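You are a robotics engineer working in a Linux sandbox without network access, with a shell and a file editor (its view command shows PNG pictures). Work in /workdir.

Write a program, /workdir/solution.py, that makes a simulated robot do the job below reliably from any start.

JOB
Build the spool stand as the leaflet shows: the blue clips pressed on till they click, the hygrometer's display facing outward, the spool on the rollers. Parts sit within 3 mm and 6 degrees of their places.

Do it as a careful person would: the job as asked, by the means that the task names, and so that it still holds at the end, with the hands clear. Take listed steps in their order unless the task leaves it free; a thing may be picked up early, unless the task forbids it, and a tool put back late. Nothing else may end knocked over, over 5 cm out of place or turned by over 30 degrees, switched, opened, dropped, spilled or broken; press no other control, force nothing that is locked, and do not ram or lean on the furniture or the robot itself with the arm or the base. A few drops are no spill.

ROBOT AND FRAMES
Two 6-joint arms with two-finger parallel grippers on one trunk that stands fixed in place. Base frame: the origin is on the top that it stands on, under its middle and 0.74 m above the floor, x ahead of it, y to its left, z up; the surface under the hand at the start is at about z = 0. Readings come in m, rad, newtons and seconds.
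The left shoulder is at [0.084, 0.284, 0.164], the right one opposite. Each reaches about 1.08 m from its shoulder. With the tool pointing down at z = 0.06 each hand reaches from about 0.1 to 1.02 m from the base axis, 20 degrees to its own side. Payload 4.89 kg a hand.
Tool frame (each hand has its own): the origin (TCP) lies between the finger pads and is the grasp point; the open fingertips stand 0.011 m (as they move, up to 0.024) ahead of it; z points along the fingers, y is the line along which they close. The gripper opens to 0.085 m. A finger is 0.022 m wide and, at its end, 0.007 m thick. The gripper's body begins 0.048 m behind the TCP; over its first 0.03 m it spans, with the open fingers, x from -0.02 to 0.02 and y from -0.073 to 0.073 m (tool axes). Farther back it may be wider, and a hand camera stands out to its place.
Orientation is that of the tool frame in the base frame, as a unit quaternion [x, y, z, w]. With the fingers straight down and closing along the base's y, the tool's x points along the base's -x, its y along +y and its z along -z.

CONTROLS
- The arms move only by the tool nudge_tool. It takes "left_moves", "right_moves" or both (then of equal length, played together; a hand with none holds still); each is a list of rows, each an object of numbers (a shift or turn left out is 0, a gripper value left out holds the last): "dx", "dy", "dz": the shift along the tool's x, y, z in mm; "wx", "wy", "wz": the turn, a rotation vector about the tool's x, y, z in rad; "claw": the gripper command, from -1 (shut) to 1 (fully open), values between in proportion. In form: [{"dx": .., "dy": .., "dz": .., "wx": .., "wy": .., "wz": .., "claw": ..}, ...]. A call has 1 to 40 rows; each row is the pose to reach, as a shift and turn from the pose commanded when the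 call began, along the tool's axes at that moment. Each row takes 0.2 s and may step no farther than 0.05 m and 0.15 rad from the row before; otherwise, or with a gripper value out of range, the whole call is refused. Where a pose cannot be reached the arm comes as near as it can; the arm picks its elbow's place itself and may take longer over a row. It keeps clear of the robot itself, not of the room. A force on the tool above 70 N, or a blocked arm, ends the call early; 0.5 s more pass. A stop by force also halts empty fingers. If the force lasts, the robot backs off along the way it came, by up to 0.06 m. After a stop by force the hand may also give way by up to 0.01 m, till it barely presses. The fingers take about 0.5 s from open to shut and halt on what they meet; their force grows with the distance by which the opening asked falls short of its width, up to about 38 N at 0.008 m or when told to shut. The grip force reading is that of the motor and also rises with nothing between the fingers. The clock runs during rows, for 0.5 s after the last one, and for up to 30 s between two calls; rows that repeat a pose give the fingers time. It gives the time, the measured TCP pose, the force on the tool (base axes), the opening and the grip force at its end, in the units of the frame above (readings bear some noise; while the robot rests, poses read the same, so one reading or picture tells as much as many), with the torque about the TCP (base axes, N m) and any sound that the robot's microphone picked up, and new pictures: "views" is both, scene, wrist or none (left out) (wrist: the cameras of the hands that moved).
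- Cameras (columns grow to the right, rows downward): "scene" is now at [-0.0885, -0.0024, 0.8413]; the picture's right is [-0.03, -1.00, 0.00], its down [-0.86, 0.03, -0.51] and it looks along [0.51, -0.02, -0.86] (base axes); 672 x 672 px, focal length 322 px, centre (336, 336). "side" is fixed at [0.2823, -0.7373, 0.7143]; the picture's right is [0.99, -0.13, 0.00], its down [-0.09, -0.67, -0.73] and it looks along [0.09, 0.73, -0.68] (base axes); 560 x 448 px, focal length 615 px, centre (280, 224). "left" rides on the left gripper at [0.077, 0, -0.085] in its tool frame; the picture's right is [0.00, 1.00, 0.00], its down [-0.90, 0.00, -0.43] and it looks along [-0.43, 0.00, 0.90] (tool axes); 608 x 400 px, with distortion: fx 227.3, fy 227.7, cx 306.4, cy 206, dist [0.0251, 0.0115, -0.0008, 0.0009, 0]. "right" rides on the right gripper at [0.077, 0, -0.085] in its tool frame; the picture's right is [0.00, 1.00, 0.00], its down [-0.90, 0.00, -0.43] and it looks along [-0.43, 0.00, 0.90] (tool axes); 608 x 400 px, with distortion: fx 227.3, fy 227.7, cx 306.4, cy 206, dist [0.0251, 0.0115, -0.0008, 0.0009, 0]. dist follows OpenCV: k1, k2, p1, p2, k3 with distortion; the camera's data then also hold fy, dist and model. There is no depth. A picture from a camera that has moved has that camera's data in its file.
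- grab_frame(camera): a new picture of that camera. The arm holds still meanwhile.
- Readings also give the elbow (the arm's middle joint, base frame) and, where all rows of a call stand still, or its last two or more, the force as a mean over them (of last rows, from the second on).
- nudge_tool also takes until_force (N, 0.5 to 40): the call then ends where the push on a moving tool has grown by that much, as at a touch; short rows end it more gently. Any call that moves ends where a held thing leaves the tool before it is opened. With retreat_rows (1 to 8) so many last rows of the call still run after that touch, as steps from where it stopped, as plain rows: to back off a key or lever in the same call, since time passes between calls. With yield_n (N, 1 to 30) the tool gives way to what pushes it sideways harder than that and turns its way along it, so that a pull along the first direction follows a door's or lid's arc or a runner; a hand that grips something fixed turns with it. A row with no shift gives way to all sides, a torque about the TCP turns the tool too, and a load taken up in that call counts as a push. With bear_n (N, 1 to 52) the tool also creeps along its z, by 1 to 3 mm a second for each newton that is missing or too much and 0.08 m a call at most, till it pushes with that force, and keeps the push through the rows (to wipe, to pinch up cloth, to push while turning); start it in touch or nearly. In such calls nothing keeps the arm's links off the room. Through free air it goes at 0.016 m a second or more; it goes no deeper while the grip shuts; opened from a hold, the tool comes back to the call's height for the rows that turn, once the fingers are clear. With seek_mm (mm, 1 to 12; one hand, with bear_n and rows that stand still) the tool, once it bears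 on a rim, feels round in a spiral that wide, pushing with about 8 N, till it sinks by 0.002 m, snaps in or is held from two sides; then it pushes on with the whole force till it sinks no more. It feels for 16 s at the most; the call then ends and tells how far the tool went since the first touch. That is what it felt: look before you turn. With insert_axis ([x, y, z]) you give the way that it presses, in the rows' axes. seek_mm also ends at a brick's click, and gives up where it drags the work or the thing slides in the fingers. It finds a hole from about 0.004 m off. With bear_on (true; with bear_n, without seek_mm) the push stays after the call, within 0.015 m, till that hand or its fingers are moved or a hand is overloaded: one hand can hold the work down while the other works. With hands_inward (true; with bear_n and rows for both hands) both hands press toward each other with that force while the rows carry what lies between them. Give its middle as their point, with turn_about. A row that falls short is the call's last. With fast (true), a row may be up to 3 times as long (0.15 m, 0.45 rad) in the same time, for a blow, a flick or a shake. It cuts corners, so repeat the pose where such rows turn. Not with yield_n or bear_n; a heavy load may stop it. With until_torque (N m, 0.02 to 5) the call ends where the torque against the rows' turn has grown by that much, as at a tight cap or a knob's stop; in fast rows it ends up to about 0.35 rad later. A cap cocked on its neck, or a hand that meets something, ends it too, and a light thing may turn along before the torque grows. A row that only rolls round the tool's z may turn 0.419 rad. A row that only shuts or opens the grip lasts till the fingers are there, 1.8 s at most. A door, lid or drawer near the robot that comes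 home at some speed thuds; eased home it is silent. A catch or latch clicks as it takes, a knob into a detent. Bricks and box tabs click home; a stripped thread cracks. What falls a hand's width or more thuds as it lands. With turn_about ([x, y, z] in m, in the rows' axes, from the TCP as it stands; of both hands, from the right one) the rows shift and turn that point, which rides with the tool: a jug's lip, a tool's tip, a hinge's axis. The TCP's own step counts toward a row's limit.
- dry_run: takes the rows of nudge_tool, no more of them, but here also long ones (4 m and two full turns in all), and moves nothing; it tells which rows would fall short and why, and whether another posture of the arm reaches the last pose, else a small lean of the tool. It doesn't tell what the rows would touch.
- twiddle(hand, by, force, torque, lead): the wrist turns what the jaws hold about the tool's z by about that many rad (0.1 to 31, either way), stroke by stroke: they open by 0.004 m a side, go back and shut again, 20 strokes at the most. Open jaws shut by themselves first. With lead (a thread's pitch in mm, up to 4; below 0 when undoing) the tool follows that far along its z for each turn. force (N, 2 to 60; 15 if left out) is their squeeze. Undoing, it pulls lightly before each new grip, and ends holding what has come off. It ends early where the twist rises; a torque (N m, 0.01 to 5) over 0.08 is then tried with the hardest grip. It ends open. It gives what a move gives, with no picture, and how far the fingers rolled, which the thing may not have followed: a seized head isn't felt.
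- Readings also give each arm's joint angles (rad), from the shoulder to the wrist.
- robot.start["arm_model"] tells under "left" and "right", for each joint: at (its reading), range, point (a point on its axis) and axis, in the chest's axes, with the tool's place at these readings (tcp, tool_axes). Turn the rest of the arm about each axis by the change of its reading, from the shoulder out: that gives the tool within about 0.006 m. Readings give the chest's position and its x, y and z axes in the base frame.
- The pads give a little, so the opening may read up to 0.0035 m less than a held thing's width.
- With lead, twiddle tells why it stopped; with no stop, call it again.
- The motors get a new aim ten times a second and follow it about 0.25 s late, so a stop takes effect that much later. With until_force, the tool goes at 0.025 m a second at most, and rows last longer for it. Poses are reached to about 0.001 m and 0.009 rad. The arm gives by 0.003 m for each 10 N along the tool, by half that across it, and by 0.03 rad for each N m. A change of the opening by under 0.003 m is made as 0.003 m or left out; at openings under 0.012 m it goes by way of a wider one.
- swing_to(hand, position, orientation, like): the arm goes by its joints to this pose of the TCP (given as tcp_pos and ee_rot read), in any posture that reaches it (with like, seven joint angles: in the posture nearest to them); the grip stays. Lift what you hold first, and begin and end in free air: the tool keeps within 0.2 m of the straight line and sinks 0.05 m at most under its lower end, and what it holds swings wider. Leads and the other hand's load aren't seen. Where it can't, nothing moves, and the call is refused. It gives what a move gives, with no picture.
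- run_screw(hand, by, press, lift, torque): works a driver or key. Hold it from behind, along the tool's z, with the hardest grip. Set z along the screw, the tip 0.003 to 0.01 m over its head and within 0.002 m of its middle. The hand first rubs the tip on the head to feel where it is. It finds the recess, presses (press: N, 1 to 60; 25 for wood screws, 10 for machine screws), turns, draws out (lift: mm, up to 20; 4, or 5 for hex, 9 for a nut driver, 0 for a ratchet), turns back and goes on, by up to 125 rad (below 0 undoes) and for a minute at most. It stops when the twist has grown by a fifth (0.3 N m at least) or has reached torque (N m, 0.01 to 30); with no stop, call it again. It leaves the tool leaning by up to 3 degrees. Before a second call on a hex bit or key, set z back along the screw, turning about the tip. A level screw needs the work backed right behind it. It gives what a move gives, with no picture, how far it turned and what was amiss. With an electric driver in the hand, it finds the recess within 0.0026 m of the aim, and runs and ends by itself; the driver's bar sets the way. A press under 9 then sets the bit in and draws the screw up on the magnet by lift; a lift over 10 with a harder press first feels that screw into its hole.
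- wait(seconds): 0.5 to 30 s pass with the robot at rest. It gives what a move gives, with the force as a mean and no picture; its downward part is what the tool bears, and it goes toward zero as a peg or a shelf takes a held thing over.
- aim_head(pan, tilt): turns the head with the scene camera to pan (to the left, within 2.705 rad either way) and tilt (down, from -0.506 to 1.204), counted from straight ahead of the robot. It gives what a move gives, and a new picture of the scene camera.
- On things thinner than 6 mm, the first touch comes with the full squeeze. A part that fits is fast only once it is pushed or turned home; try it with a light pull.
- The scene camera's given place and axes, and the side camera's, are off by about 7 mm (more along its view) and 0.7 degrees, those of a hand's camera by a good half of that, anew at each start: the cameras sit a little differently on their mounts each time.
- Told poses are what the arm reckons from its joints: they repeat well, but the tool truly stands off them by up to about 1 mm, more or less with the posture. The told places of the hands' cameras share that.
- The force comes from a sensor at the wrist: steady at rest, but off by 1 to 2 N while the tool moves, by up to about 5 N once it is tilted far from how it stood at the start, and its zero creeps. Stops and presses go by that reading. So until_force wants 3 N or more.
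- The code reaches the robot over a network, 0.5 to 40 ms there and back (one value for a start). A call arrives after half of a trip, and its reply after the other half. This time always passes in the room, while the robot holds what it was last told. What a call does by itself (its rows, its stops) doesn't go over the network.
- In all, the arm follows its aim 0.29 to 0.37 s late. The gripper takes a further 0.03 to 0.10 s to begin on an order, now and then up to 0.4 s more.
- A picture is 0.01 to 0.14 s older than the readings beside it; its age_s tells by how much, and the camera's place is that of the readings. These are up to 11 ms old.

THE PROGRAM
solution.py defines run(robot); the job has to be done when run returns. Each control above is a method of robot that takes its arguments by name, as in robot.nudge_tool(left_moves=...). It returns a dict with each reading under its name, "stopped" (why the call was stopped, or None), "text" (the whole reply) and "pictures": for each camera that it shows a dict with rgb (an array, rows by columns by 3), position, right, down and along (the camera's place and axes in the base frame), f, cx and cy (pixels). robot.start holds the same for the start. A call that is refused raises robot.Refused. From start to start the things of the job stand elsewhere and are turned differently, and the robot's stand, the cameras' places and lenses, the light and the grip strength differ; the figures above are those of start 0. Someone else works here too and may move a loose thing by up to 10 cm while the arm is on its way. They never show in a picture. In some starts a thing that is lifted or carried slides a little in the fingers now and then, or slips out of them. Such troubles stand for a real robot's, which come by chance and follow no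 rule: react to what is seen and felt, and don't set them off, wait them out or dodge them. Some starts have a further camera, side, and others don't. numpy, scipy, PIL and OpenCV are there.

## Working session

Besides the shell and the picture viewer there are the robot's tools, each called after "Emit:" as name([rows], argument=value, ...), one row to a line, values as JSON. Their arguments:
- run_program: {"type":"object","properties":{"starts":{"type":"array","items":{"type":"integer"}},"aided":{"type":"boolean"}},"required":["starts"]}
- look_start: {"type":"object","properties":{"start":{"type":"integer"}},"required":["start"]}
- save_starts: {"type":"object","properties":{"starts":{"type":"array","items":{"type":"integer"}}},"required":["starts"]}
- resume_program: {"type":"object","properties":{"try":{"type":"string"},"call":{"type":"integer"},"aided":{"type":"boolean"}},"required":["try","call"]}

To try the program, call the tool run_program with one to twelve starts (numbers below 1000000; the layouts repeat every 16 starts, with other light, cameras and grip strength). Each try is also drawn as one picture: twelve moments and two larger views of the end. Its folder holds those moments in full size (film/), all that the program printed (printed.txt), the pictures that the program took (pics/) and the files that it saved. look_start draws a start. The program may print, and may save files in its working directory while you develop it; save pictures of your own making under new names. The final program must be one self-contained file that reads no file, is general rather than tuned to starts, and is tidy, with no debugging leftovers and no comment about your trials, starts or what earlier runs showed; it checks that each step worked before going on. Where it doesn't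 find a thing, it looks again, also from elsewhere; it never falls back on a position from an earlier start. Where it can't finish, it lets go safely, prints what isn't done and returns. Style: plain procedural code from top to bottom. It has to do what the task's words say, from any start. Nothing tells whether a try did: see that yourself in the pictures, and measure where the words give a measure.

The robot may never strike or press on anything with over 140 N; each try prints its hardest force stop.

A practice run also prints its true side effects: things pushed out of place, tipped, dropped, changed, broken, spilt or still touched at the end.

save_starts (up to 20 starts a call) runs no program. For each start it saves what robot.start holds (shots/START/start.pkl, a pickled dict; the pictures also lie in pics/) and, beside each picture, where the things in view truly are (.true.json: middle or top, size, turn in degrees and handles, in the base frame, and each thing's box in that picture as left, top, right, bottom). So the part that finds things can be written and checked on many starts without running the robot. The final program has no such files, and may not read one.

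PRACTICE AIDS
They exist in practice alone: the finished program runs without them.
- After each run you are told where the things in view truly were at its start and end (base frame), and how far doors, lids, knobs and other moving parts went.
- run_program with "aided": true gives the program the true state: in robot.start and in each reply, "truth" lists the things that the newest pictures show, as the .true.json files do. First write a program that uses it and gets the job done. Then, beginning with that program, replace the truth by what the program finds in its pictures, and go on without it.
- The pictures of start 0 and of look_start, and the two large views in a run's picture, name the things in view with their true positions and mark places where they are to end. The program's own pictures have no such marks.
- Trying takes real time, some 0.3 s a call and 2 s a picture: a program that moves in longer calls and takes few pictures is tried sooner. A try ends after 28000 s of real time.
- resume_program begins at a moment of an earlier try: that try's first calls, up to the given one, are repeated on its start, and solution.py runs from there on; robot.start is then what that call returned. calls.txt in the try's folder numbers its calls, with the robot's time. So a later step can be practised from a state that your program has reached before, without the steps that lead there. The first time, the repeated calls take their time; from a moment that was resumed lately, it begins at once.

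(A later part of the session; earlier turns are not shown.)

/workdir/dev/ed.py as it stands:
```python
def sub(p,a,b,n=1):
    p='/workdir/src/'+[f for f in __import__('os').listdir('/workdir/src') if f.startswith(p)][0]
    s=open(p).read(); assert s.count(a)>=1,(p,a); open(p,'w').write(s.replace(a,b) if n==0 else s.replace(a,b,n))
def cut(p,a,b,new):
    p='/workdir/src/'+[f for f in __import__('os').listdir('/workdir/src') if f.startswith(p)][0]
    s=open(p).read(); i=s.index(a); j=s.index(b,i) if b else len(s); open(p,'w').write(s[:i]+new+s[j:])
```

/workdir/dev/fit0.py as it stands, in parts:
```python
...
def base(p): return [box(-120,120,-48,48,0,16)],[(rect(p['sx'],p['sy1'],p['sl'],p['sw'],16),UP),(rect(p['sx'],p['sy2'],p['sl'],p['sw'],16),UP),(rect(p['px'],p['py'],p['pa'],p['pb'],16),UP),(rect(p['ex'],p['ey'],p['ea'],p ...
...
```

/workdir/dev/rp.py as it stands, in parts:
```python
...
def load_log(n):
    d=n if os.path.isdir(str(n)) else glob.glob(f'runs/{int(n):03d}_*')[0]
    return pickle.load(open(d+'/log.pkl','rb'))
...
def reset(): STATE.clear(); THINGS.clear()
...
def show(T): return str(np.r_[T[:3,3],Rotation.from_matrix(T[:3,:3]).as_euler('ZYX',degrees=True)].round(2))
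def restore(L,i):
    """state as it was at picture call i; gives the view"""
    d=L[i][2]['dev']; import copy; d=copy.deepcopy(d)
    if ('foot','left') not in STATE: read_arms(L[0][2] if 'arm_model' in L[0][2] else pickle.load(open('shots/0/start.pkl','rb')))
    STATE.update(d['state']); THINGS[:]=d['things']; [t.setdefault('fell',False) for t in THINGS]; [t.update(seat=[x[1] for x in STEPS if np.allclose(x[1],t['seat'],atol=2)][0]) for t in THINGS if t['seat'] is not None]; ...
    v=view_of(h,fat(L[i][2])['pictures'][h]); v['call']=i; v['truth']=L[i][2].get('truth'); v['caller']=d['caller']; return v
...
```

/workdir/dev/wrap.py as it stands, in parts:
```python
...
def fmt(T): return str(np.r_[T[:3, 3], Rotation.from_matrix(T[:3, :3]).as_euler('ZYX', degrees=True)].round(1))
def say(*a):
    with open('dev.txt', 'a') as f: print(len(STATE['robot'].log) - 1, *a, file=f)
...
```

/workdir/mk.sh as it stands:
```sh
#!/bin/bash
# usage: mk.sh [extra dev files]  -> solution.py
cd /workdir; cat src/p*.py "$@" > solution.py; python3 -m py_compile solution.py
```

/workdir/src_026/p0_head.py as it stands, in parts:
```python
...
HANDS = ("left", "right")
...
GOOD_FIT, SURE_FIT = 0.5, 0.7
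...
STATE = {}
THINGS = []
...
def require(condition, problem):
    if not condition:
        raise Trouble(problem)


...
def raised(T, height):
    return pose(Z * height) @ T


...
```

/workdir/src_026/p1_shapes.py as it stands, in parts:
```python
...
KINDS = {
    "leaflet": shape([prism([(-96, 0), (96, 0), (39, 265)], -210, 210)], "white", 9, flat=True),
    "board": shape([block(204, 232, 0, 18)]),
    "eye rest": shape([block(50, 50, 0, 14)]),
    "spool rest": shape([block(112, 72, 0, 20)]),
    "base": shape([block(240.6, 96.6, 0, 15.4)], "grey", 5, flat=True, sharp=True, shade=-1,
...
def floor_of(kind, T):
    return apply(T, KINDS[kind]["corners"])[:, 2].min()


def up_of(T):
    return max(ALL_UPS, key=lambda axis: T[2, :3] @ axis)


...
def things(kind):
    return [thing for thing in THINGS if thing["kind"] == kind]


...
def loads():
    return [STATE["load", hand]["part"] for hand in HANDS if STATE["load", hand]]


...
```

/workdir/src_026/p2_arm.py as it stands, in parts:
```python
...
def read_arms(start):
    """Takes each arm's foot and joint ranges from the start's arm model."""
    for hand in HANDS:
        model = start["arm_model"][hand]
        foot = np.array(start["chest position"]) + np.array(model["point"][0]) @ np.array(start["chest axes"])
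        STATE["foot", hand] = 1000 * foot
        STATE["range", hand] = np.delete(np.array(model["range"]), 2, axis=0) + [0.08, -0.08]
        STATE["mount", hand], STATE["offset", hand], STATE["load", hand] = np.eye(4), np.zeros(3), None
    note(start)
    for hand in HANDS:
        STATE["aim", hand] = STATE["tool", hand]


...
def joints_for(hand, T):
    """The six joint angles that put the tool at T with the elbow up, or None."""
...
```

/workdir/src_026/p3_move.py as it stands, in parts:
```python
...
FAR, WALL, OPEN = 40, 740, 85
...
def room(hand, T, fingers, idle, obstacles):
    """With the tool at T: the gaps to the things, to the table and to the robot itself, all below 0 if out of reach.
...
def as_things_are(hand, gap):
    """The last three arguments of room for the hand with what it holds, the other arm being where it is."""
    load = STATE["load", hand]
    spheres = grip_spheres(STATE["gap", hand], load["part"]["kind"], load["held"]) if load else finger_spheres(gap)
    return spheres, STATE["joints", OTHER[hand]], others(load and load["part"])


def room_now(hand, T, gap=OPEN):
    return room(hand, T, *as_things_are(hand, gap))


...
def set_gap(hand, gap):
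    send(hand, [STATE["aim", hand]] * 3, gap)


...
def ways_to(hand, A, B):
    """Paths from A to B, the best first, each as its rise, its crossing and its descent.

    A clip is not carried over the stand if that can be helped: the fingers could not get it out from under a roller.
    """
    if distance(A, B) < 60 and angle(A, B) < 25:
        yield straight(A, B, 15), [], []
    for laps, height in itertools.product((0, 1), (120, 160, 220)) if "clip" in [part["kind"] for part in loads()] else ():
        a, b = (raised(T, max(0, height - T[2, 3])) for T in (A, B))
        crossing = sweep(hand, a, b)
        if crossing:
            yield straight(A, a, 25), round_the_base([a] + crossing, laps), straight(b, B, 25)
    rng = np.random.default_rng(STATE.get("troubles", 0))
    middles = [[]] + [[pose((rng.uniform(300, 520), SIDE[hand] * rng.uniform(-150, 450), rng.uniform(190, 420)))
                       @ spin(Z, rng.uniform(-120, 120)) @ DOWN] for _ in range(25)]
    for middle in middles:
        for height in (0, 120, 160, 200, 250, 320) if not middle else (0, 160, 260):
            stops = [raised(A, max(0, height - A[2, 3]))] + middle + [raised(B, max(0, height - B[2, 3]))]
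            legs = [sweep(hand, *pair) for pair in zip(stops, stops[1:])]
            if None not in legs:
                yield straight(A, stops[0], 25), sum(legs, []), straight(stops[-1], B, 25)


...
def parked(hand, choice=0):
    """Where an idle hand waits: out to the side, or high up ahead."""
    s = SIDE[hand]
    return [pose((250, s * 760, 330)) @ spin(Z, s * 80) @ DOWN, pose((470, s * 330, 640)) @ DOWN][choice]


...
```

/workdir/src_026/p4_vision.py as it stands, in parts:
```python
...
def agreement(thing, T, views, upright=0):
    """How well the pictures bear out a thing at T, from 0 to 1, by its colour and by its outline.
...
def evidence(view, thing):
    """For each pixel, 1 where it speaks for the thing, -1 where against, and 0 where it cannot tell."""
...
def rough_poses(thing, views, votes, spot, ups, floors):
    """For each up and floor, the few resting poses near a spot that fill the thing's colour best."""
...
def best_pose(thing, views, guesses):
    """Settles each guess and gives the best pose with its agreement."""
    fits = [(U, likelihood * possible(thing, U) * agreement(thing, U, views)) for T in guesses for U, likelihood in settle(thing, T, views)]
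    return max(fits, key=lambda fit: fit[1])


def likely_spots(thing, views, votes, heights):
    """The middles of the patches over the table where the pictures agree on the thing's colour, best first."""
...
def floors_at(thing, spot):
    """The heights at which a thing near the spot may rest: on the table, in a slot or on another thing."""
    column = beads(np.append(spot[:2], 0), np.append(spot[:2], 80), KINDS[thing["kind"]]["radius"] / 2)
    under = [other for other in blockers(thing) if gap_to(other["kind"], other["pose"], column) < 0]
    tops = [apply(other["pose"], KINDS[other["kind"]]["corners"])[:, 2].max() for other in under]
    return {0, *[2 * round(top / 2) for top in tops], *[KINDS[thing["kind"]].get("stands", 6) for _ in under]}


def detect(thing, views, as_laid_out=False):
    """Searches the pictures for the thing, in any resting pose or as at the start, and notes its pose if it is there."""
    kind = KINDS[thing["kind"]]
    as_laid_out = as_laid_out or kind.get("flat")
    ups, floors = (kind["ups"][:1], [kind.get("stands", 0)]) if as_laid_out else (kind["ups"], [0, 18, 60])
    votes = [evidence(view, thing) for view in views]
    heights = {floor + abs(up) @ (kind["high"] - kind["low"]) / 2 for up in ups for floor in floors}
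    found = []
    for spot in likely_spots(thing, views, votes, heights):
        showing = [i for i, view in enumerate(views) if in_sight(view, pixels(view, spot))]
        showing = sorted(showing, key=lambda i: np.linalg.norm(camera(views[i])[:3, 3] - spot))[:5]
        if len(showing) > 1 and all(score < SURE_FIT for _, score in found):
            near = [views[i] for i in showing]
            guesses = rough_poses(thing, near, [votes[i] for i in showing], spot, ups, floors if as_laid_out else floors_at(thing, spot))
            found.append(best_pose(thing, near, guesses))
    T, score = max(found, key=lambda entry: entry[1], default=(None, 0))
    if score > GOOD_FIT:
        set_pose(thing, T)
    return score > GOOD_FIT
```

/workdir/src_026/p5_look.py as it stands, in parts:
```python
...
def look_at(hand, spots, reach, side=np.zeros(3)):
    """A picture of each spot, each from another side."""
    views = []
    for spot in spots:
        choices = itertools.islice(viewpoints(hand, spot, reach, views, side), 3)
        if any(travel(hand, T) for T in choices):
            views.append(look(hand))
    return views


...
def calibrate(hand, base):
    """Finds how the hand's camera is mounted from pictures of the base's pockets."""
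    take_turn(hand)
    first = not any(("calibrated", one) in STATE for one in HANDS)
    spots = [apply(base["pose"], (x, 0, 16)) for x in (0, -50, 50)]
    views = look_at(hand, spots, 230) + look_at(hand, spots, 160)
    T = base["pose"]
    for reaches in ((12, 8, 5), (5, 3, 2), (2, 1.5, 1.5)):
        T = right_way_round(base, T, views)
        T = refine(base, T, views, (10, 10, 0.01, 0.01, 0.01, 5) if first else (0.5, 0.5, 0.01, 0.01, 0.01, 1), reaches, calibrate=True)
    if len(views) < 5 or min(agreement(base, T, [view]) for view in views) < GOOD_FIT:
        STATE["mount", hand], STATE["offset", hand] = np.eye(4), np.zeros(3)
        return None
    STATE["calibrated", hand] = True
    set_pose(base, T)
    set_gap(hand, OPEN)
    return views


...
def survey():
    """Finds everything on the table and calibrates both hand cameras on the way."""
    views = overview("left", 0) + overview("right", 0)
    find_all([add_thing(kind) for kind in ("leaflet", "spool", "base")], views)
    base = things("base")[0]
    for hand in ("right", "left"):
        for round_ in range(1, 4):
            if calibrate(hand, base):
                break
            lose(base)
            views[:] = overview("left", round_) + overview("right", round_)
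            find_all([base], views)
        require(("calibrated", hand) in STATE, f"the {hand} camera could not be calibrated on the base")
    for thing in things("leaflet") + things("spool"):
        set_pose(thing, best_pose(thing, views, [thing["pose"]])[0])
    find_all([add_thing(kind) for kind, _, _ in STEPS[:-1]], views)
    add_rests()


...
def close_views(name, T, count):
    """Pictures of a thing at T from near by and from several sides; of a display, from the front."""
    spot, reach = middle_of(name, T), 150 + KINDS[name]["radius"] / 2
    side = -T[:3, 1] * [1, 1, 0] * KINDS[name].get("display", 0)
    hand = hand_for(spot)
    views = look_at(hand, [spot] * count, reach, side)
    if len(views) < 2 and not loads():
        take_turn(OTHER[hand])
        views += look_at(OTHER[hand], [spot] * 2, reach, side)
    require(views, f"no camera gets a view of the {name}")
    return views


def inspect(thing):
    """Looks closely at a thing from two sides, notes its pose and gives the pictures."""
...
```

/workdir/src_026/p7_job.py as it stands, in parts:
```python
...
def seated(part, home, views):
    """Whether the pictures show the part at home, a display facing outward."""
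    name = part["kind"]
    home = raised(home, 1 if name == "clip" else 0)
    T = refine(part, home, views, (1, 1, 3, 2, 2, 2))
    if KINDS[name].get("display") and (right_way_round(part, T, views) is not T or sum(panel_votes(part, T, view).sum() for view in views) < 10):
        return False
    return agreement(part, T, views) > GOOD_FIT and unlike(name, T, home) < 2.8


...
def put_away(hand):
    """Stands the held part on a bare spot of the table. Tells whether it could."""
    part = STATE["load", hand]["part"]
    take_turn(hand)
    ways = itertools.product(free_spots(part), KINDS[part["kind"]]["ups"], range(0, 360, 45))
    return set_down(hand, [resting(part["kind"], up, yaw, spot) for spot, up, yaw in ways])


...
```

```bash
cd /workdir && cat > /tmp/e.py <<'EOF'
exec(open('/workdir/dev/ed.py').read())
# no view at all: the pose is doubted and the thing is searched for again
sub('p5','''    require(views, f"no camera gets a view of the {name}")
    return views''','''    return views''')
sub('p5','''        votes = [evidence(view, thing) for view in views]
        T, score = best_pose(thing, views, [T] + rough_poses(thing, views, votes, spot, [up_of(T)], [floor_of(name, T)]))
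        if score < SURE_FIT:
            T, score = best_pose(thing, views, [T] + rough_poses(thing, views, votes, spot, KINDS[name]["ups"], floors_at(thing, spot)))
''','''        votes, score = [evidence(view, thing) for view in views], 0
        if views:
            T, score = best_pose(thing, views, [T] + rough_poses(thing, views, votes, spot, [up_of(T)], [floor_of(name, T)]))
        if views and score < SURE_FIT:
            T, score = best_pose(thing, views, [T] + rough_poses(thing, views, votes, spot, KINDS[name]["ups"], floors_at(thing, spot)))
''')
sub('p4','''    found = []
    for spot in likely_spots(thing, views, votes, heights):''','''    found = []
    for spot in likely_spots(thing, views, votes, heights) if views else ():''')
sub('p7','''    name = part["kind"]
    home = raised(home, 1 if name == "clip" else 0)''','''    name = part["kind"]
    require(views, f"no camera gets a view of the {name}")
    home = raised(home, 1 if name == "clip" else 0)''')
sub('p3','''    for laps, height in itertools.product((0, 1), (120, 160, 220)) if "clip" in [part["kind"] for part in loads()] else ():''',
'''    skirting = any(part["kind"] == "clip" for part in loads()) and things("base")[0]["pose"] is not None
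    for laps, height in itertools.product((0, 1), (120, 160, 220)) if skirting else ():''')
sub('p7','''    for hand in HANDS:
        if STATE["load", hand]:
            STATE["load", hand]["troubles"] += 1
            inspect(things("base")[0])
            if STATE["load", hand]["troubles"] > 1:
                put_away(hand)
''','''    base = things("base")[0]
    if loads() or base["pose"] is None:
        inspect(base)
    for hand in HANDS:
        if STATE["load", hand]:
            STATE["load", hand]["troubles"] += 1
            if STATE["load", hand]["troubles"] > 1:
                put_away(hand)
''')
sub('p5','''    T = base["pose"]
    for reaches in ((12, 8, 5), (5, 3, 2), (2, 1.5, 1.5)):''','''    if len(views) < 5:
        return False
    T = base["pose"]
    for reaches in ((12, 8, 5), (5, 3, 2), (2, 1.5, 1.5)):''')
sub('p5','''    if len(views) < 5 or min(agreement(base, T, [view]) for view in views) < GOOD_FIT:
        STATE["mount", hand], STATE["offset", hand] = np.eye(4), np.zeros(3)
        return None''','''    if min(agreement(base, T, [view]) for view in views) < GOOD_FIT:
        STATE["mount", hand], STATE["offset", hand] = np.eye(4), np.zeros(3)
        return False''')
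sub('p5','''    set_gap(hand, OPEN)
    return views''','''    set_gap(hand, OPEN)
    return True''')
sub('p5','''"""Finds how the hand's camera is mounted from pictures of the base's pockets."""''','''"""Finds how the hand's camera is mounted from pictures of the base's pockets. Tells whether it could."""''')
EOF
python3 /tmp/e.py && cat > dev/dropc.py <<'EOF'


# ======== dev: injected clip drops
DROPPED = []
_follow = follow
def follow(hand, poses, gap=None, **o):
    load = STATE['load', hand]
    if load and load['part']['kind'] in ('clip',) and not any(p is load['part'] for p in DROPPED) and sys._getframe(1).f_code.co_name == 'travel' and len(poses) > 3:
        DROPPED.append(load['part']); rng = np.random.default_rng(int(abs(STATE['tool', hand][0, 3]) * 1000))
        k = int(rng.uniform(0, 1) * len(poses)); _follow(hand, poses[:k]); say('TROUBLE x injected drop', load['part']['kind'], fmt(load['part']['pose']))
        set_gap(hand, min(85, load['width'] + 20)); set_gap(hand, 0)
    return _follow(hand, poses, gap, **o)
EOF
./mk.sh dev/wrap.py dev/dropc.py && cat dev/sm.sh; grep -h -B3 -A1 "left the fingers" runs/02[0-6]*/dev.txt | cut -c1-170 | head -80
```

```text
#!/bin/bash
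# one-line summaries of dev.txt
for d in "$@"; do echo -n "$d: "; grep -v "   best" $d/dev.txt | awk '/lower 3.5/{n++; printf "%s ",$4} /lower 10/{printf "(%s) ",$4} /  felt/{printf "f%s ",($3=="0"?"":"SLID"$3)} /seated/{printf "%s=%s%s | ",substr($3,1,4),$5,($4=="True"?"":"NO")} /lower 4 /{printf "p%s | ", $4} /TROUBLE/{printf "\n   T@%s %s %s %s %s %s; ",$1,$4,$5,$6,$7,$8} /^[0-9]* detour/{printf "D "} /gone\? .* True/{printf "GONE-%s ",$3}'; echo; done
264   refit clip [ 629.3  114.8    5.8 -170.9    0.    90. ] 0.9 err [-0.1 -0.6 -0.2] y-171.0 t90
266   picked gap 22.0
268   REPLY thud stopped in row 22 (left hand): the held thing left the tool; the commanded pose is now the measured one
268 TROUBLE the clip left the fingers 0.9
280    best clip 4 [574.1 422.3   5.8 -39.5  -0.   90. ] 0.88
--
369   refit clip [124.5 238.7   5.8 111.1   0.   90. ] 0.72 err [-0.1 -0.3 -0.2] y111.0 t90
371   refit clip [124.6 238.    5.8 111.2   0.   90. ] 0.92 err [ 0.1 -1.1 -0.2] y111.0 t90
373   REPLY None stopped in row 7 (left hand): the held thing left the tool; the commanded pose is now the measured one
373 TROUBLE the clip left the fingers 0.92
388    best clip 4 [ 188.7  231.1   10.9 -151.9   90.   157.5] 0.82
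--
408   refit clip [ 188.6  231.    10.9  -90.5   90.  -144.2] 0.87 err [ 0.1 -0.9 -0.1] y-127.0 t90
410   picked gap 12.0
412   REPLY thud stopped in row 9 (right hand): the held thing left the tool; the commanded pose is now the measured one
412 TROUBLE the clip left the fingers 0.87
429    best clip 3 [338.3   2.6  10.9  -6.1  90.  150.6] 0.82
--
276   refit clip [95.6 26.3  5.8 64.9 -0.  90. ] 0.74 err [-0.  -0.8 -0.2] y65.0 t90
278   picked gap 21.8
281   REPLY thud stopped in row 6 (left hand): the held thing left the tool; the commanded pose is now the measured one
281 TROUBLE the clip left the fingers 0.74
322    best clip 5 [ 269.9 -294.7    5.8   96.4    0.    90. ] 0.61
--
410   refit clip [216.1 421.9   5.8  45.5  -0.   90. ] 0.8 err [-0.  -1.9 -0.2] y45.0 t90
412   picked gap 21.8
414   REPLY thud stopped in row 4 (left hand): the held thing left the tool; the commanded pose is now the measured one
414 TROUBLE the clip left the fingers 0.8
429    best clip 4 [ 184.8  533.6    5.7 -151.6   -0.    90. ] 0.71
--
121   in hand [-0.  -0.9  0. ] [-0.1  0.  -0.2] 0.92 
121   refit base [436.6 -56.9  -0.   91.2  -0.   -0. ] 0.83 
122   REPLY None stopped in row 6 (left hand): the held thing left the tool; the commanded pose is now the measured one
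122 TROUBLE the frame left the fingers 0.83
136    best frame 4 [470.4 -56.4   5.3 -88.7  -0.   -0. ] 0.86
--
284   refit clip [399.2 373.4   5.7 -22.4  -0.   90. ] 0.88 
286   picked gap 21.8
288   REPLY thud stopped in row 5 (left hand): the held thing left the tool; the commanded pose is now the measured one
288 TROUBLE the clip left the fingers 0.88
300    best clip 4 [381.4 342.7   5.8 136.3   0.   90. ] 0.83
--
172   refit roller [290.  264.7  25.6  86.5   0.   -0. ] 0.85 
174   picked gap 20.1
176   REPLY thud stopped in row 5 (left hand): the held thing left the tool; the commanded pose is now the measured one
176 TROUBLE the roller left the fingers 0.85
204    best roller 4 [305.4 221.   25.8 -94.7   0.    0. ] 0.82
--
307   refit clip [150.8 -67.5   5.8  29.1   0.   90. ] 0.95 
309   picked gap 22.0
311   REPLY thud stopped in row 17 (left hand): the held thing left the tool; the commanded pose is now the measured one
311 TROUBLE the clip left the fingers 0.95
325    best clip 4 [496.9 192.    6.6 164.2   0.   -0. ] 0.47
--
301   refit clip [257.3 379.    6.2 158.    0.   90. ] 0.94 
303   picked gap 21.9
305   REPLY thud stopped in row 27 (left hand): the held thing left the tool; the commanded pose is now the measured one
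305 TROUBLE the clip left the fingers 0.94
318    best clip 4 [446.5  67.2   5.8 132.2   0.  -90. ] 0.86
```

Emit:
run_program(starts=[4,7,9,12], aided=true)

```text
start 4: the program ran to its end; ended at 1284 s after 677 calls; force stops 0; side effects: none; picture: runs/028_start4/film.png
truly, at the start (base frame, m): stand base middle [0.359, -0.039, 0.008], turned 179.0 degrees; orange side frame middle [0.391, 0.193, 0.033], turned -88.0 degrees; white roller middle [0.32, 0.229, 0.026], turned -88.0 degrees; orange side frame middle [0.437, 0.195, 0.033], turned -88.0 degrees; white roller middle [0.323, 0.149, 0.026], turned -88.0 degrees; green desiccant pod middle [0.255, -0.261, 0.022], turned 64.0 degrees; black hygrometer middle [0.264, -0.14, 0.019], turned -178.0 degrees; yellow filament eye middle [0.274, -0.445, 0.04], turned -94.0 degrees; small sample spool middle [0.427, -0.359, 0.084], turned -70.0 degrees; blue axle clip middle [0.232, 0.044, 0.006], turned 58.0 degrees; blue axle clip middle [0.111, 0.095, 0.006], turned 73.0 degrees; blue axle clip middle [0.109, 0.035, 0.006], turned 59.0 degrees; blue axle clip middle [0.427, 0.349, 0.006], turned -134.0 degrees; leaflet middle [0.627, -0.109, 0.133], turned -98.0 degrees; spool rest middle [0.427, -0.358, 0.01], turned -70.0 degrees; parts board middle [0.34, 0.19, 0.009], turned -88.0 degrees
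truly, at the end (base frame, m): stand base middle [0.36, -0.039, 0.008], turned 179.0 degrees; orange side frame middle [0.359, -0.073, 0.033], turned 179.0 degrees; white roller middle [0.4, -0.04, 0.048], turned 179.0 degrees; orange side frame middle [0.36, -0.005, 0.033], turned 179.0 degrees; white roller middle [0.319, -0.038, 0.048], turned 179.0 degrees; green desiccant pod middle [0.456, -0.04, 0.028], turned -1.0 degrees; black hygrometer middle [0.269, -0.007, 0.025], turned 179.0 degrees; yellow filament eye middle [0.263, -0.062, 0.04], turned -1.0 degrees; small sample spool middle [0.36, -0.038, 0.116], turned -1.0 degrees; blue axle clip middle [0.32, -0.004, 0.063], turned -1.0 degrees; blue axle clip middle [0.399, -0.073, 0.063], turned -1.0 degrees; blue axle clip middle [0.319, -0.072, 0.063], turned 0.0 degrees; blue axle clip middle [0.4, -0.006, 0.063], turned 180.0 degrees
Trying again: the clip left the fingers
Trying again: the clip left the fingers
Trying again: the clip left the fingers
Trying again: the clip left the fingers
The spool stand is built.

start 7: the program ran to its end; ended at 1938 s after 914 calls; force stops 0; side effects: none; picture: runs/028_start7/film.png
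truly, at the start (base frame, m): stand base middle [0.337, -0.044, 0.008], turned -166.0 degrees; orange side frame middle [0.416, 0.226, 0.033], turned -95.0 degrees; white roller middle [0.349, 0.272, 0.026], turned -95.0 degrees; orange side frame middle [0.461, 0.222, 0.033], turned -95.0 degrees; white roller middle [0.342, 0.192, 0.026], turned -95.0 degrees; green desiccant pod middle [0.163, -0.247, 0.022], turned 128.0 degrees; black hygrometer middle [0.476, -0.3, 0.019], turned -124.0 degrees; yellow filament eye middle [0.239, -0.436, 0.04], turned -105.0 degrees; small sample spool middle [0.367, -0.287, 0.084], turned -116.0 degrees; blue axle clip middle [0.324, 0.085, 0.006], turned 141.0 degrees; blue axle clip middle [0.164, 0.013, 0.006], turned 39.0 degrees; blue axle clip middle [0.181, -0.125, 0.006], turned 81.0 degrees; blue axle clip middle [0.475, -0.188, 0.006], turned -89.0 degrees; leaflet middle [0.647, -0.089, 0.133], turned -94.0 degrees; spool rest middle [0.368, -0.285, 0.01], turned -116.0 degrees; parts board middle [0.364, 0.231, 0.009], turned -95.0 degrees
truly, at the end (base frame, m): stand base middle [0.337, -0.044, 0.008], turned -166.0 degrees; orange side frame middle [0.346, -0.077, 0.033], turned -166.0 degrees; white roller middle [0.377, -0.034, 0.048], turned -166.0 degrees; orange side frame middle [0.329, -0.011, 0.033], turned -166.0 degrees; white roller middle [0.299, -0.053, 0.048], turned -166.0 degrees; green desiccant pod middle [0.431, -0.021, 0.028], turned -166.0 degrees; black hygrometer middle [0.242, -0.037, 0.025], turned -166.0 degrees; yellow filament eye middle [0.25, -0.09, 0.04], turned 14.0 degrees; small sample spool middle [0.338, -0.044, 0.116], turned -166.0 degrees; blue axle clip middle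 [0.291, -0.021, 0.063], turned -166.0 degrees; blue axle clip middle [0.385, -0.067, 0.063], turned 15.0 degrees; blue axle clip middle [0.307, -0.087, 0.063], turned 14.0 degrees; blue axle clip middle [0.368, -0.001, 0.063], turned -165.0 degrees
Trying again: the clip left the fingers
Trying again: the clip left the fingers
Trying again: the clip left the fingers
Trying again: the clip cannot be grasped where it lies
Trying again: the clip cannot be grasped where it lies
Trying again: the clip cannot be grasped where it lies
Trying again: the clip cannot be grasped where it lies
Trying again: the clip cannot be grasped where it lies
Trying again: the clip cannot be grasped where it lies
Trying again: the clip cannot be grasped where it lies
Trying again: the clip cannot be grasped where it lies
Trying again: the clip cannot be grasped where it lies
Trying again: the clip left the fingers
The spool stand is built.

start 9: the program ran to its end; ended at 533 s after 306 calls; force stops 0; side effects: none; picture: runs/028_start9/film.png
truly, at the start (base frame, m): stand base middle [0.38, -0.045, 0.008], turned 146.0 degrees; orange side frame middle [0.417, 0.205, 0.033], turned -90.0 degrees; white roller middle [0.347, 0.244, 0.026], turned -90.0 degrees; orange side frame middle [0.463, 0.205, 0.033], turned -90.0 degrees; white roller middle [0.347, 0.164, 0.026], turned -90.0 degrees; green desiccant pod middle [0.178, -0.18, 0.022], turned -53.0 degrees; black hygrometer middle [0.348, -0.294, 0.019], turned -32.0 degrees; yellow filament eye middle [0.23, -0.381, 0.04], turned -54.0 degrees; small sample spool middle [0.451, -0.315, 0.084], turned -106.0 degrees; blue axle clip middle [0.594, 0.094, 0.006], turned 128.0 degrees; blue axle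 clip middle [0.13, 0.198, 0.006], turned 74.0 degrees; blue axle clip middle [0.098, 0.026, 0.006], turned 65.0 degrees; blue axle clip middle [0.179, -0.03, 0.006], turned 58.0 degrees; leaflet middle [0.642, -0.18, 0.133], turned -87.0 degrees; spool rest middle [0.452, -0.314, 0.01], turned -106.0 degrees; parts board middle [0.365, 0.205, 0.009], turned -90.0 degrees
truly, at the end (base frame, m): stand base middle [0.38, -0.045, 0.008], turned 146.0 degrees; orange side frame middle [0.362, -0.073, 0.033], turned -34.0 degrees; orange side frame middle [0.4, -0.017, 0.033], turned -34.0 degrees; white roller middle [0.348, -0.023, 0.048], turned -34.0 degrees; green desiccant pod middle [0.178, -0.18, 0.022], turned -53.0 degrees; black hygrometer middle [0.348, -0.294, 0.019], turned -32.0 degrees; yellow filament eye middle [0.23, -0.381, 0.04], turned -54.0 degrees; small sample spool middle [0.451, -0.315, 0.084], turned -106.0 degrees; blue axle clip middle [0.594, 0.094, 0.006], turned 128.0 degrees; blue axle clip middle [0.13, 0.198, 0.006], turned 74.0 degrees; blue axle clip middle [0.218, -0.08, 0.009], turned 152.0 degrees; blue axle clip middle [0.361, 0.441, 0.011], turned 45.0 degrees; guide rest middle [0.23, -0.381, 0.007], turned -54.0 degrees; parts board middle [0.365, 0.204, 0.009], turned -90.0 degrees; spool rest middle [0.452, -0.314, 0.01], turned -106.0 degrees
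Trying again: the clip left the fingers
Trying again: the clip left the fingers
Trying again: the left hand cannot get out of the way
Trying again: the left hand cannot get out of the way
Trying again: the left hand cannot get out of the way
Trying again: the left hand cannot get out of the way
Trying again: the left hand cannot get out of the way
Trying again: the left hand cannot get out of the way
Trying again: the left hand cannot get out of the way
Trying again: the left hand cannot get out of the way
Trying again: the left hand cannot get out of the way
Trying again: the left hand cannot get out of the way
Trying again: the left hand cannot get out of the way
Trying again: the left hand cannot get out of the way
Trying again: the left hand cannot get out of the way
Trying again: the left hand cannot get out of the way
Trying again: the left hand cannot get out of the way
Trying again: the left hand cannot get out of the way
Trying again: the left hand cannot get out of the way
Trying again: the left hand cannot get out of the way
Trying again: the left hand cannot get out of the way
Trying again: the left hand cannot get out of the way
Trying again: the left hand cannot get out of the way
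Trying again: the left hand cannot get out of the way
Trying again: the left hand cannot get out of the way
Trying again: the left hand cannot get out of the way
Trying again: the left hand cannot get out of the way
Trying again: the left hand cannot get out of the way
Cannot clear the hands: the left hand cannot get out of the way
Not done: clip, clip, clip, clip, pod, hygrometer, eye, spool

start 12: the program ran to its end; ended at 1717 s after 929 calls; force stops 0; side effects: none; picture: runs/028_start12/film.png
truly, at the start (base frame, m): stand base middle [0.426, -0.017, 0.008], turned -81.0 degrees; orange side frame middle [0.438, 0.238, 0.033], turned -88.0 degrees; white roller middle [0.367, 0.275, 0.026], turned -88.0 degrees; orange side frame middle [0.484, 0.239, 0.033], turned -88.0 degrees; white roller middle [0.369, 0.195, 0.026], turned -88.0 degrees; green desiccant pod middle [0.417, -0.403, 0.022], turned 134.0 degrees; black hygrometer middle [0.236, -0.131, 0.019], turned -78.0 degrees; yellow filament eye middle [0.232, -0.313, 0.04], turned -129.0 degrees; small sample spool middle [0.453, -0.244, 0.084], turned -111.0 degrees; blue axle clip middle [0.306, 0.391, 0.006], turned -104.0 degrees; blue axle clip middle [0.318, 0.043, 0.006], turned -85.0 degrees; blue axle clip middle [0.196, 0.107, 0.006], turned 14.0 degrees; blue axle clip middle [0.237, -0.051, 0.006], turned -160.0 degrees; leaflet middle [0.641, 0.084, 0.133], turned -84.0 degrees; parts board middle [0.386, 0.236, 0.009], turned -88.0 degrees; spool rest middle [0.454, -0.242, 0.01], turned -111.0 degrees
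truly, at the end (base frame, m): stand base middle [0.426, -0.017, 0.008], turned -81.0 degrees; orange side frame middle [0.46, -0.011, 0.033], turned -81.0 degrees; white roller middle [0.42, 0.023, 0.048], turned 99.0 degrees; orange side frame middle [0.393, -0.022, 0.033], turned -81.0 degrees; white roller middle [0.433, -0.057, 0.048], turned -81.0 degrees; green desiccant pod middle [0.411, 0.078, 0.028], turned -81.0 degrees; black hygrometer middle [0.411, -0.111, 0.025], turned -81.0 degrees; yellow filament eye middle [0.465, -0.108, 0.04], turned -81.0 degrees; small sample spool middle [0.427, -0.016, 0.116], turned -81.0 degrees; blue axle clip middle [0.399, -0.061, 0.063], turned 99.0 degrees; blue axle clip middle [0.386, 0.018, 0.063], turned -82.0 degrees; blue axle clip middle [0.466, -0.051, 0.063], turned -82.0 degrees; blue axle clip middle [0.453, 0.028, 0.063], turned -80.0 degrees; new hot end middle [0.338, 1.02, 0.029], turned -90.0 degrees; spare part rest middle [0.34, 1.02, 0.011], turned -90.0 degrees
Trying again: the roller is not where it was
Trying again: the clip left the fingers
Trying again: the clip left the fingers
Trying again: the clip left the fingers
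Trying again: the clip does not sit in its notch
Trying again: the clip left the fingers
The spool stand is built.
```

```bash
cd /workdir; cat dev/rp.py; echo ------; grep -v "   best" runs/028_start9/dev.txt | cut -c1-170 | awk '$1>215' | head -50; tail -12 runs/028_start9/calls.txt | cut -c1-200
```

```text
import pickle,glob,sys,time,os,json
os.chdir("/workdir"); sys.path.insert(0,"/workdir")
for f in sorted(glob.glob('src/p*.py')): exec(compile(open(f).read(),f,'exec'))
np.set_printoptions(precision=2,suppress=True,linewidth=200)
def load_log(n):
    d=n if os.path.isdir(str(n)) else glob.glob(f'runs/{int(n):03d}_*')[0]
    return pickle.load(open(d+'/log.pkl','rb'))
def fat(r):
    r=dict(r); r['pictures']={k:{a:(cv2.imdecode(b,1) if a=='rgb' else b) for a,b in p.items()} for k,p in r.get('pictures',{}).items()}; return r
def reset(): STATE.clear(); THINGS.clear()
def all_views(L,upto=999):
    read_arms(L[0][2]); V=[]
    for i,(name,kw,r) in enumerate(L[1:],1):
        if 'left_tcp_pos' in r: note(r)
        if name=='grab_frame' and kw['camera'] in HANDS and len(V)<upto:
            V.append(view_of(kw['camera'],fat(r)['pictures'][kw['camera']])); V[-1]['call']=i; V[-1]['truth']=r.get('truth')
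    return V
def draw(view,items=None,scale=1,mask=True,crop=None):
    im=view['rgb'].copy()
    if mask: im[~view['free']]=im[~view['free']]*0.5+[100,0,100]
    o=np.zeros(2); size=(int(608*scale),int(400*scale))
    if crop is not None: size=(crop[1],crop[1]); o=pixels(view,crop[0])-crop[1]/2/scale
    im=cv2.warpAffine(im,np.array([[scale,0,-o[0]*scale],[0,scale,-o[1]*scale]]),size,flags=cv2.INTER_CUBIC).clip(0,255).astype(np.uint8)
    for th,T in (items if items is not None else [(t,t['pose']) for t in others()]):
        if KINDS[th['kind']]['colour'] is None: P=apply(T,KINDS[th['kind']]['edges'][::3,0])
        else: P=find_edges(view,th,T,2)[0]
        for u in pixels(view,P): cv2.circle(im,tuple(((u-o)*scale).round().clip(-9,9999).astype(int)),0 if scale<2 else 1,(0,255,0) if th['kind']!='pod' else (255,0,0),-1)
    return im[::-1,::-1]
def sheet(ims,cols,out='pics/a.png'):
    ims=list(ims)
    while len(ims)%cols: ims.append(ims[0]*0)
    cv2.imwrite(out,np.vstack([np.hstack(ims[j:j+cols]) for j in range(0,len(ims),cols)])[...,::-1])
def show(T): return str(np.r_[T[:3,3],Rotation.from_matrix(T[:3,:3]).as_euler('ZYX',degrees=True)].round(2))
def restore(L,i):
    """state as it was at picture call i; gives the view"""
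    d=L[i][2]['dev']; import copy; d=copy.deepcopy(d)
    if ('foot','left') not in STATE: read_arms(L[0][2] if 'arm_model' in L[0][2] else pickle.load(open('shots/0/start.pkl','rb')))
    STATE.update(d['state']); THINGS[:]=d['things']; [t.setdefault('fell',False) for t in THINGS]; [t.update(seat=[x[1] for x in STEPS if np.allclose(x[1],t['seat'],atol=2)][0]) for t in THINGS if t['seat'] is not None]; h=L[i][1]['camera']
    v=view_of(h,fat(L[i][2])['pictures'][h]); v['call']=i; v['truth']=L[i][2].get('truth'); v['caller']=d['caller']; return v
def pics(L): return [i for i,e in enumerate(L) if e[0]=='grab_frame' and 'dev' in e[2]]
def zoom(v,th,T,scale=5,size=300): return np.ascontiguousarray(draw(v,[(th,T)],scale,False,(middle_of(th['kind'],T),size)))
------
217 TROUBLE x injected drop clip [226.4 -56.4  97.5  32.9  34.   69.6]
218   REPLY thud None
219 TROUBLE the clip left the fingers 0.83
247 inspect clip [ 399.1 -160.2   11.8  154.6    0.   180. ] 
254 inspect clip [ 399.2 -160.3   11.8  -25.7   -0.  -180. ] 
254 plan clip None
254 detour ('left', 0, 75, 11.5, '[361.8 441.8  10.9  45.  -90.    0. ]')
261   refit clip [ 399.4 -161.    11.8  -25.2   -0.  -180. ] 0.64 
263   refit clip [ 399.3 -161.    11.8  -25.1   -0.  -180. ] 0.54 
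265   picked gap 11.8
272   lower 3.5 0.2 [0.6 0.2]
281 inspect clip [95.2 26.2  5.7 64.5 -0.  90. ] err [-0.4 -0.9 -0.3] y65.0 t90
281 plan clip ('left', 0, 65, 22, 38)
285   refit clip [95.3 26.2  5.7 64.5 -0.  90. ] 0.87 err [-0.3 -0.9 -0.3] y65.0 t90
287   refit clip [95.7 26.1  5.7 64.6 -0.  90. ] 0.77 err [ 0.1 -1.  -0.3] y65.0 t90
289   picked gap 21.8
291 TROUBLE x injected drop clip [109.   16.5  99.3  61.8   5.6  89.4]
292   REPLY thud None
293 TROUBLE the clip left the fingers 0.77
306 TROUBLE the left hand cannot get out of the way 0.44
306 TROUBLE the left hand cannot get out of the way 0.44
306 TROUBLE the left hand cannot get out of the way 0.44
306 TROUBLE the left hand cannot get out of the way 0.44
306 TROUBLE the left hand cannot get out of the way 0.44
306 TROUBLE the left hand cannot get out of the way 0.44
306 TROUBLE the left hand cannot get out of the way 0.44
306 TROUBLE the left hand cannot get out of the way 0.44
306 TROUBLE the left hand cannot get out of the way 0.44
306 TROUBLE the left hand cannot get out of the way 0.44
306 TROUBLE the left hand cannot get out of the way 0.44
306 TROUBLE the left hand cannot get out of the way 0.44
306 TROUBLE the left hand cannot get out of the way 0.44
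306 TROUBLE the left hand cannot get out of the way 0.44
306 TROUBLE the left hand cannot get out of the way 0.44
306 TROUBLE the left hand cannot get out of the way 0.44
306 TROUBLE the left hand cannot get out of the way 0.44
306 TROUBLE the left hand cannot get out of the way 0.44
306 TROUBLE the left hand cannot get out of the way 0.44
306 TROUBLE the left hand cannot get out of the way 0.44
306 TROUBLE the left hand cannot get out of the way 0.44
306 TROUBLE the left hand cannot get out of the way 0.44
306 TROUBLE the left hand cannot get out of the way 0.44
306 TROUBLE the left hand cannot get out of the way 0.44
306 TROUBLE the left hand cannot get out of the way 0.44
306 TROUBLE the left hand cannot get out of the way 0.44
306 TROUBLE the left hand cannot get out of the way 0.44
295 518.7 s nudge_tool
296 518.7 s grab_frame
297 518.9 s dry_run
298 522.7 s nudge_tool
299 522.7 s grab_frame
300 522.8 s dry_run
301 525.6 s nudge_tool
302 525.6 s grab_frame
303 525.9 s dry_run
304 529.3 s nudge_tool
305 533.1 s nudge_tool
306 533.1 s grab_frame
```

```bash
cd /workdir && grep -v "   best" runs/028_start7/dev.txt | cut -c1-170 | awk '$1>215' | grep -v "refit\|in hand" | head -90
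```

```text
223 inspect clip [ 124.9 -198.5    5.8 -101.6    0.   -90. ] err [-0.6 -0.  -0.2] y78.0 t90
223 plan clip None
223 detour ('left', 0, 22, 22, '[401.8 458.2   5.8  45.    0.  -90. ]')
234   picked gap 22.1
236 TROUBLE x injected drop clip [ 124.2 -197.7   97.2 -101.5    0.1  -90. ]
237   REPLY thud None
238 TROUBLE the clip left the fingers 0.73
264 inspect clip [ 126.3 -197.7    5.8   82.6   -0.    90. ] err [-0.1 -1.  -0.2] y82.0 t90
270 inspect clip [321.1  83.6   5.8 141.9   0.   90. ] err [-1.3  0.6 -0.2] y141.0 t90
270 plan clip ('right', 0, 66, 22, 38)
278   picked gap 22.1
280 TROUBLE x injected drop clip [ 158.5 -115.4   96.4   51.2   38.8   27.5]
282 TROUBLE the clip left the fingers 0.85
302 inspect clip [ 295.1 -155.6    5.8 -173.5    0.   -90. ] err [-0.6 -0.1 -0.2] y6.0 t90
309 inspect clip [ 295.  -155.5    5.8 -173.5    0.   -90. ] err [-0.7 -0.1 -0.2] y6.0 t90
309 plan clip None
309 detour ('left', 0, 75, 18.5, '[400.  462.6  10.9  90.  -90.    0. ]')
320   picked gap 18.5
324   lower 3.5 -1.0 [0.7 0.1]
333 inspect clip [161.1  15.1   5.8  40.    0.   90. ] err [-1.3  0.1 -0.2] y39.0 t90
333 plan clip ('left', 0, 65, 22, 38)
341   picked gap 22.1
343 TROUBLE x injected drop clip [ 317.4 -132.1   95.9   13.8   -0.     0. ]
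345 TROUBLE the clip left the fingers 0.84
367 inspect clip [ 333.6 -189.4   11.8   15.6    0.   180. ] err [-0.4 -0.4  0.2] y16.0 t180
374 inspect clip [ 333.7 -189.5   11.8 -163.7    0.  -180. ] err [-0.3 -0.5  0.2] y16.0 t180
374 plan clip None
374 detour None
374 TROUBLE the clip cannot be grasped where it lies 0.83
381 inspect clip [ 333.5 -189.4   11.8   15.8    0.   180. ] err [-0.5 -0.4  0.2] y16.0 t180
381 plan clip None
381 detour None
381 TROUBLE the clip cannot be grasped where it lies 0.92
388 inspect clip [ 333.6 -189.4   11.8   16.5   -0.   180. ] err [-0.4 -0.4  0.2] y16.0 t180
388 plan clip None
388 detour None
388 TROUBLE the clip cannot be grasped where it lies 0.82
395 inspect clip [ 333.6 -189.3   11.8   15.5   -0.   180. ] err [-0.4 -0.3  0.2] y16.0 t180
395 plan clip None
395 detour None
395 TROUBLE the clip cannot be grasped where it lies 0.92
402 inspect clip [ 333.7 -189.3   11.8   16.5   -0.   180. ] err [-0.3 -0.3  0.2] y16.0 t180
402 plan clip None
402 detour None
402 TROUBLE the clip cannot be grasped where it lies 0.83
409 inspect clip [ 333.7 -189.4   11.8 -163.9   -0.  -180. ] err [-0.3 -0.4  0.2] y16.0 t180
409 plan clip None
409 detour None
409 TROUBLE the clip cannot be grasped where it lies 0.93
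416 inspect clip [ 333.5 -189.5   11.8 -163.7    0.  -180. ] err [-0.5 -0.5  0.2] y16.0 t180
416 plan clip None
416 detour None
416 TROUBLE the clip cannot be grasped where it lies 0.82
423 inspect clip [ 333.4 -189.4   11.8   16.3    0.   180. ] err [-0.6 -0.4  0.2] y16.0 t180
423 plan clip None
423 detour None
423 TROUBLE the clip cannot be grasped where it lies 0.92
430 inspect clip [ 333.8 -189.6   11.8 -163.9    0.  -180. ] err [-0.2 -0.6  0.2] y16.0 t180
430 plan clip None
430 detour None
430 TROUBLE the clip cannot be grasped where it lies 0.83
437 inspect clip [ 333.6 -189.4   11.8   15.3    0.   180. ] err [-0.4 -0.4  0.2] y16.0 t180
437 plan clip None
437 detour ('left', 0, 84, 11.5, '[ 278.2 -198.2   10.9  -45.    90.     0. ]')
448   picked gap 11.9
453   lower 3.5 0.4 [-0.3  0.1]
464 inspect clip [ 278.6 -198.2   10.9  -45.2   90.     0. ] err [-0.5 -0.  -0.1] y-45.0 t90
464 plan clip None
464 detour ('right', 0, 72, 18.5, '[ 458.2 -458.2    5.8   45.     0.    90. ]')
472   picked gap 18.5
476   lower 3.5 0.3 [0.5 0. ]
486 inspect clip [ 477.1 -187.9    5.8  -88.6   -0.    90. ] err [-0.5  0.  -0.2] y-89.0 t90
486 plan clip None
486 detour ('right', 1, 32, 22, '[258.2 481.8   5.8  45.    0.   90. ]')
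499   picked gap 22.1
505   lower 3.5 0.1 [ 0.1 -0.2]
514 inspect clip [ 463.5 -160.7    5.8  -90.2   -0.    90. ] err [-0.1  0.3 -0.2] y-90.0 t90
514 plan clip ('left', 0, 73, 22, 30)
525   picked gap 22.1
527 TROUBLE x injected drop clip [ 462.9 -160.1   65.   -90.2    0.2   90. ]
529 TROUBLE the clip left the fingers 0.89
553 inspect clip [ 391.3 -176.8    5.8  -23.2    0.    90. ] err [-0.7 -0.2 -0.2] y-22.0 t90
559 inspect clip [ 391.1 -176.9    5.8  -21.8   -0.    90. ] err [-0.8 -0.3 -0.2] y-22.0 t90
559 plan clip None
559 detour ('left', 0, 34, 22, '[260.  482.6   5.8   0.    0.   90. ]')
569   picked gap 22.1
574   lower 3.5 -0.0 [-0.2  1. ]
587 inspect clip [ 126.4 -197.3    5.8   81.9    0.    90. ] err [-0.  -0.7 -0.2] y82.0 t90
587 plan clip None
587 detour ('left', 0, 21, 22, '[ 458.2 -161.8    5.8  135.     0.    90. ]')
```

```bash
cd /workdir && cat > /tmp/a.py <<'EOF'
exec(open('/workdir/dev/rp.py').read())
L=load_log('runs/028_start9'); reset(); v=restore(L,306)
for h in HANDS: STATE['aim',h]=STATE['tool',h]; print(h, show(STATE['tool',h]), STATE['joints',h], joints_for(h,STATE['tool',h]))
for t in THINGS: print(t['kind'], None if t['pose'] is None else show(t['pose']))
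h='left'
print('room now', room_now(h,STATE['aim',h]))
for i in range(296,307):
    n,kw,r=L[i]; print(i,n,r.get('stopped'), np.round(r.get('left_tcp_pos',[0]),3), np.round(r.get('left_joint angles',[0]),2))
A=STATE['aim',h];B=parked(h); setting=as_things_are(h,OPEN)
k=0
for rise,cr,de in ways_to(h,A,B):
    k+=1
    if k<12: print(len(rise),len(cr),len(de), np.min([room(h,T,*setting) for T in rise+cr+de],axis=0), np.argmin([room(h,T,*setting) for T in rise+cr+de],axis=0))
print(k)
EOF
python3 /tmp/a.py
```

```text
left [  99.65  -62.33   97.6  -171.76    5.39  136.53] [1.29 0.54 1.53 1.32 1.73 1.54] [1.29 0.54 1.53 1.32 1.73 1.54]
right [ 251.29 -759.83  329.89  100.14   -0.07  179.91] [-1.41 -0.3   1.87  1.56  1.57 -0.02] [-1.41 -0.3   1.87  1.56  1.57 -0.02]
leaflet [ 644.82 -180.76    0.      2.89    0.      0.  ]
spool [ 451.01 -316.53   84.38 -105.95    0.     -0.  ]
base [380.15 -45.44   0.   146.2    0.01   0.  ]
frame [361.23 -73.69   6.   146.2    0.01   0.  ]
frame [399.06 -17.18   6.   146.2    0.01   0.  ]
roller [346.9  -23.18  48.   146.2    0.01   0.  ]
roller [413.38 -67.68  48.01 146.2    0.01   0.  ]
clip [592.84  91.02   5.75 128.59   0.    90.  ]
clip None
clip [362.36 441.99  11.16 -14.2  -89.72  59.36]
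clip [127.28 196.97   5.75  71.99   0.    90.  ]
pod [ 179.37 -181.26    0.    126.68    0.      0.  ]
hygrometer [ 347.21 -295.31   -0.    -32.62    0.     -0.  ]
eye [ 230.24 -381.95    5.61 -143.9    -0.      0.  ]
board [365.04 202.76   0.   -89.29   0.     0.  ]
eye rest [ 230.24 -381.95    0.   -143.9     0.      0.  ]
spool rest [ 451.01 -316.53    0.   -105.95    0.      0.  ]
room now [40.   54.95 12.96]
296 grab_frame None [0] [0]
297 dry_run None [0] [0]
298 nudge_tool None [0.15 0.04 0.12] [ 0.83 -0.16  0.    2.33  2.12  1.32 -1.8 ]
299 grab_frame None [0] [0]
300 dry_run None [0] [0]
301 nudge_tool None [ 0.11 -0.05  0.11] [ 1.3   0.38  0.    1.71  1.56  1.83 -1.9 ]
302 grab_frame None [0] [0]
303 dry_run None [0] [0]
304 nudge_tool None [ 0.11 -0.05  0.1 ] [ 1.29  0.46  0.    1.62  1.44  1.78 -0.19]
305 nudge_tool None [ 0.1  -0.06  0.1 ] [1.29 0.54 0.   1.53 1.32 1.73 1.54]
306 grab_frame None [0] [0]
0 37 0 [40.   63.41 -3.6 ] [0 0 0]
1 37 0 [40.   77.35 -9.14] [0 0 1]
3 36 0 [ 40.    75.75 -20.59] [0 0 3]
5 36 0 [ 40.    75.43 -31.54] [0 0 5]
7 36 0 [ 40.    76.72 -44.57] [0 0 7]
9 36 0 [ 40.    79.66 -64.46] [0 0 9]
0 52 0 [40.   59.31 -2.75] [0 0 1]
3 52 0 [ 40.    75.75 -18.6 ] [0 0 4]
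7 52 0 [ 40.    78.15 -44.95] [0 0 8]
0 36 0 [40.   67.97 -3.01] [0 0 0]
3 35 0 [ 40.    75.75 -19.39] [0 0 3]
81
```

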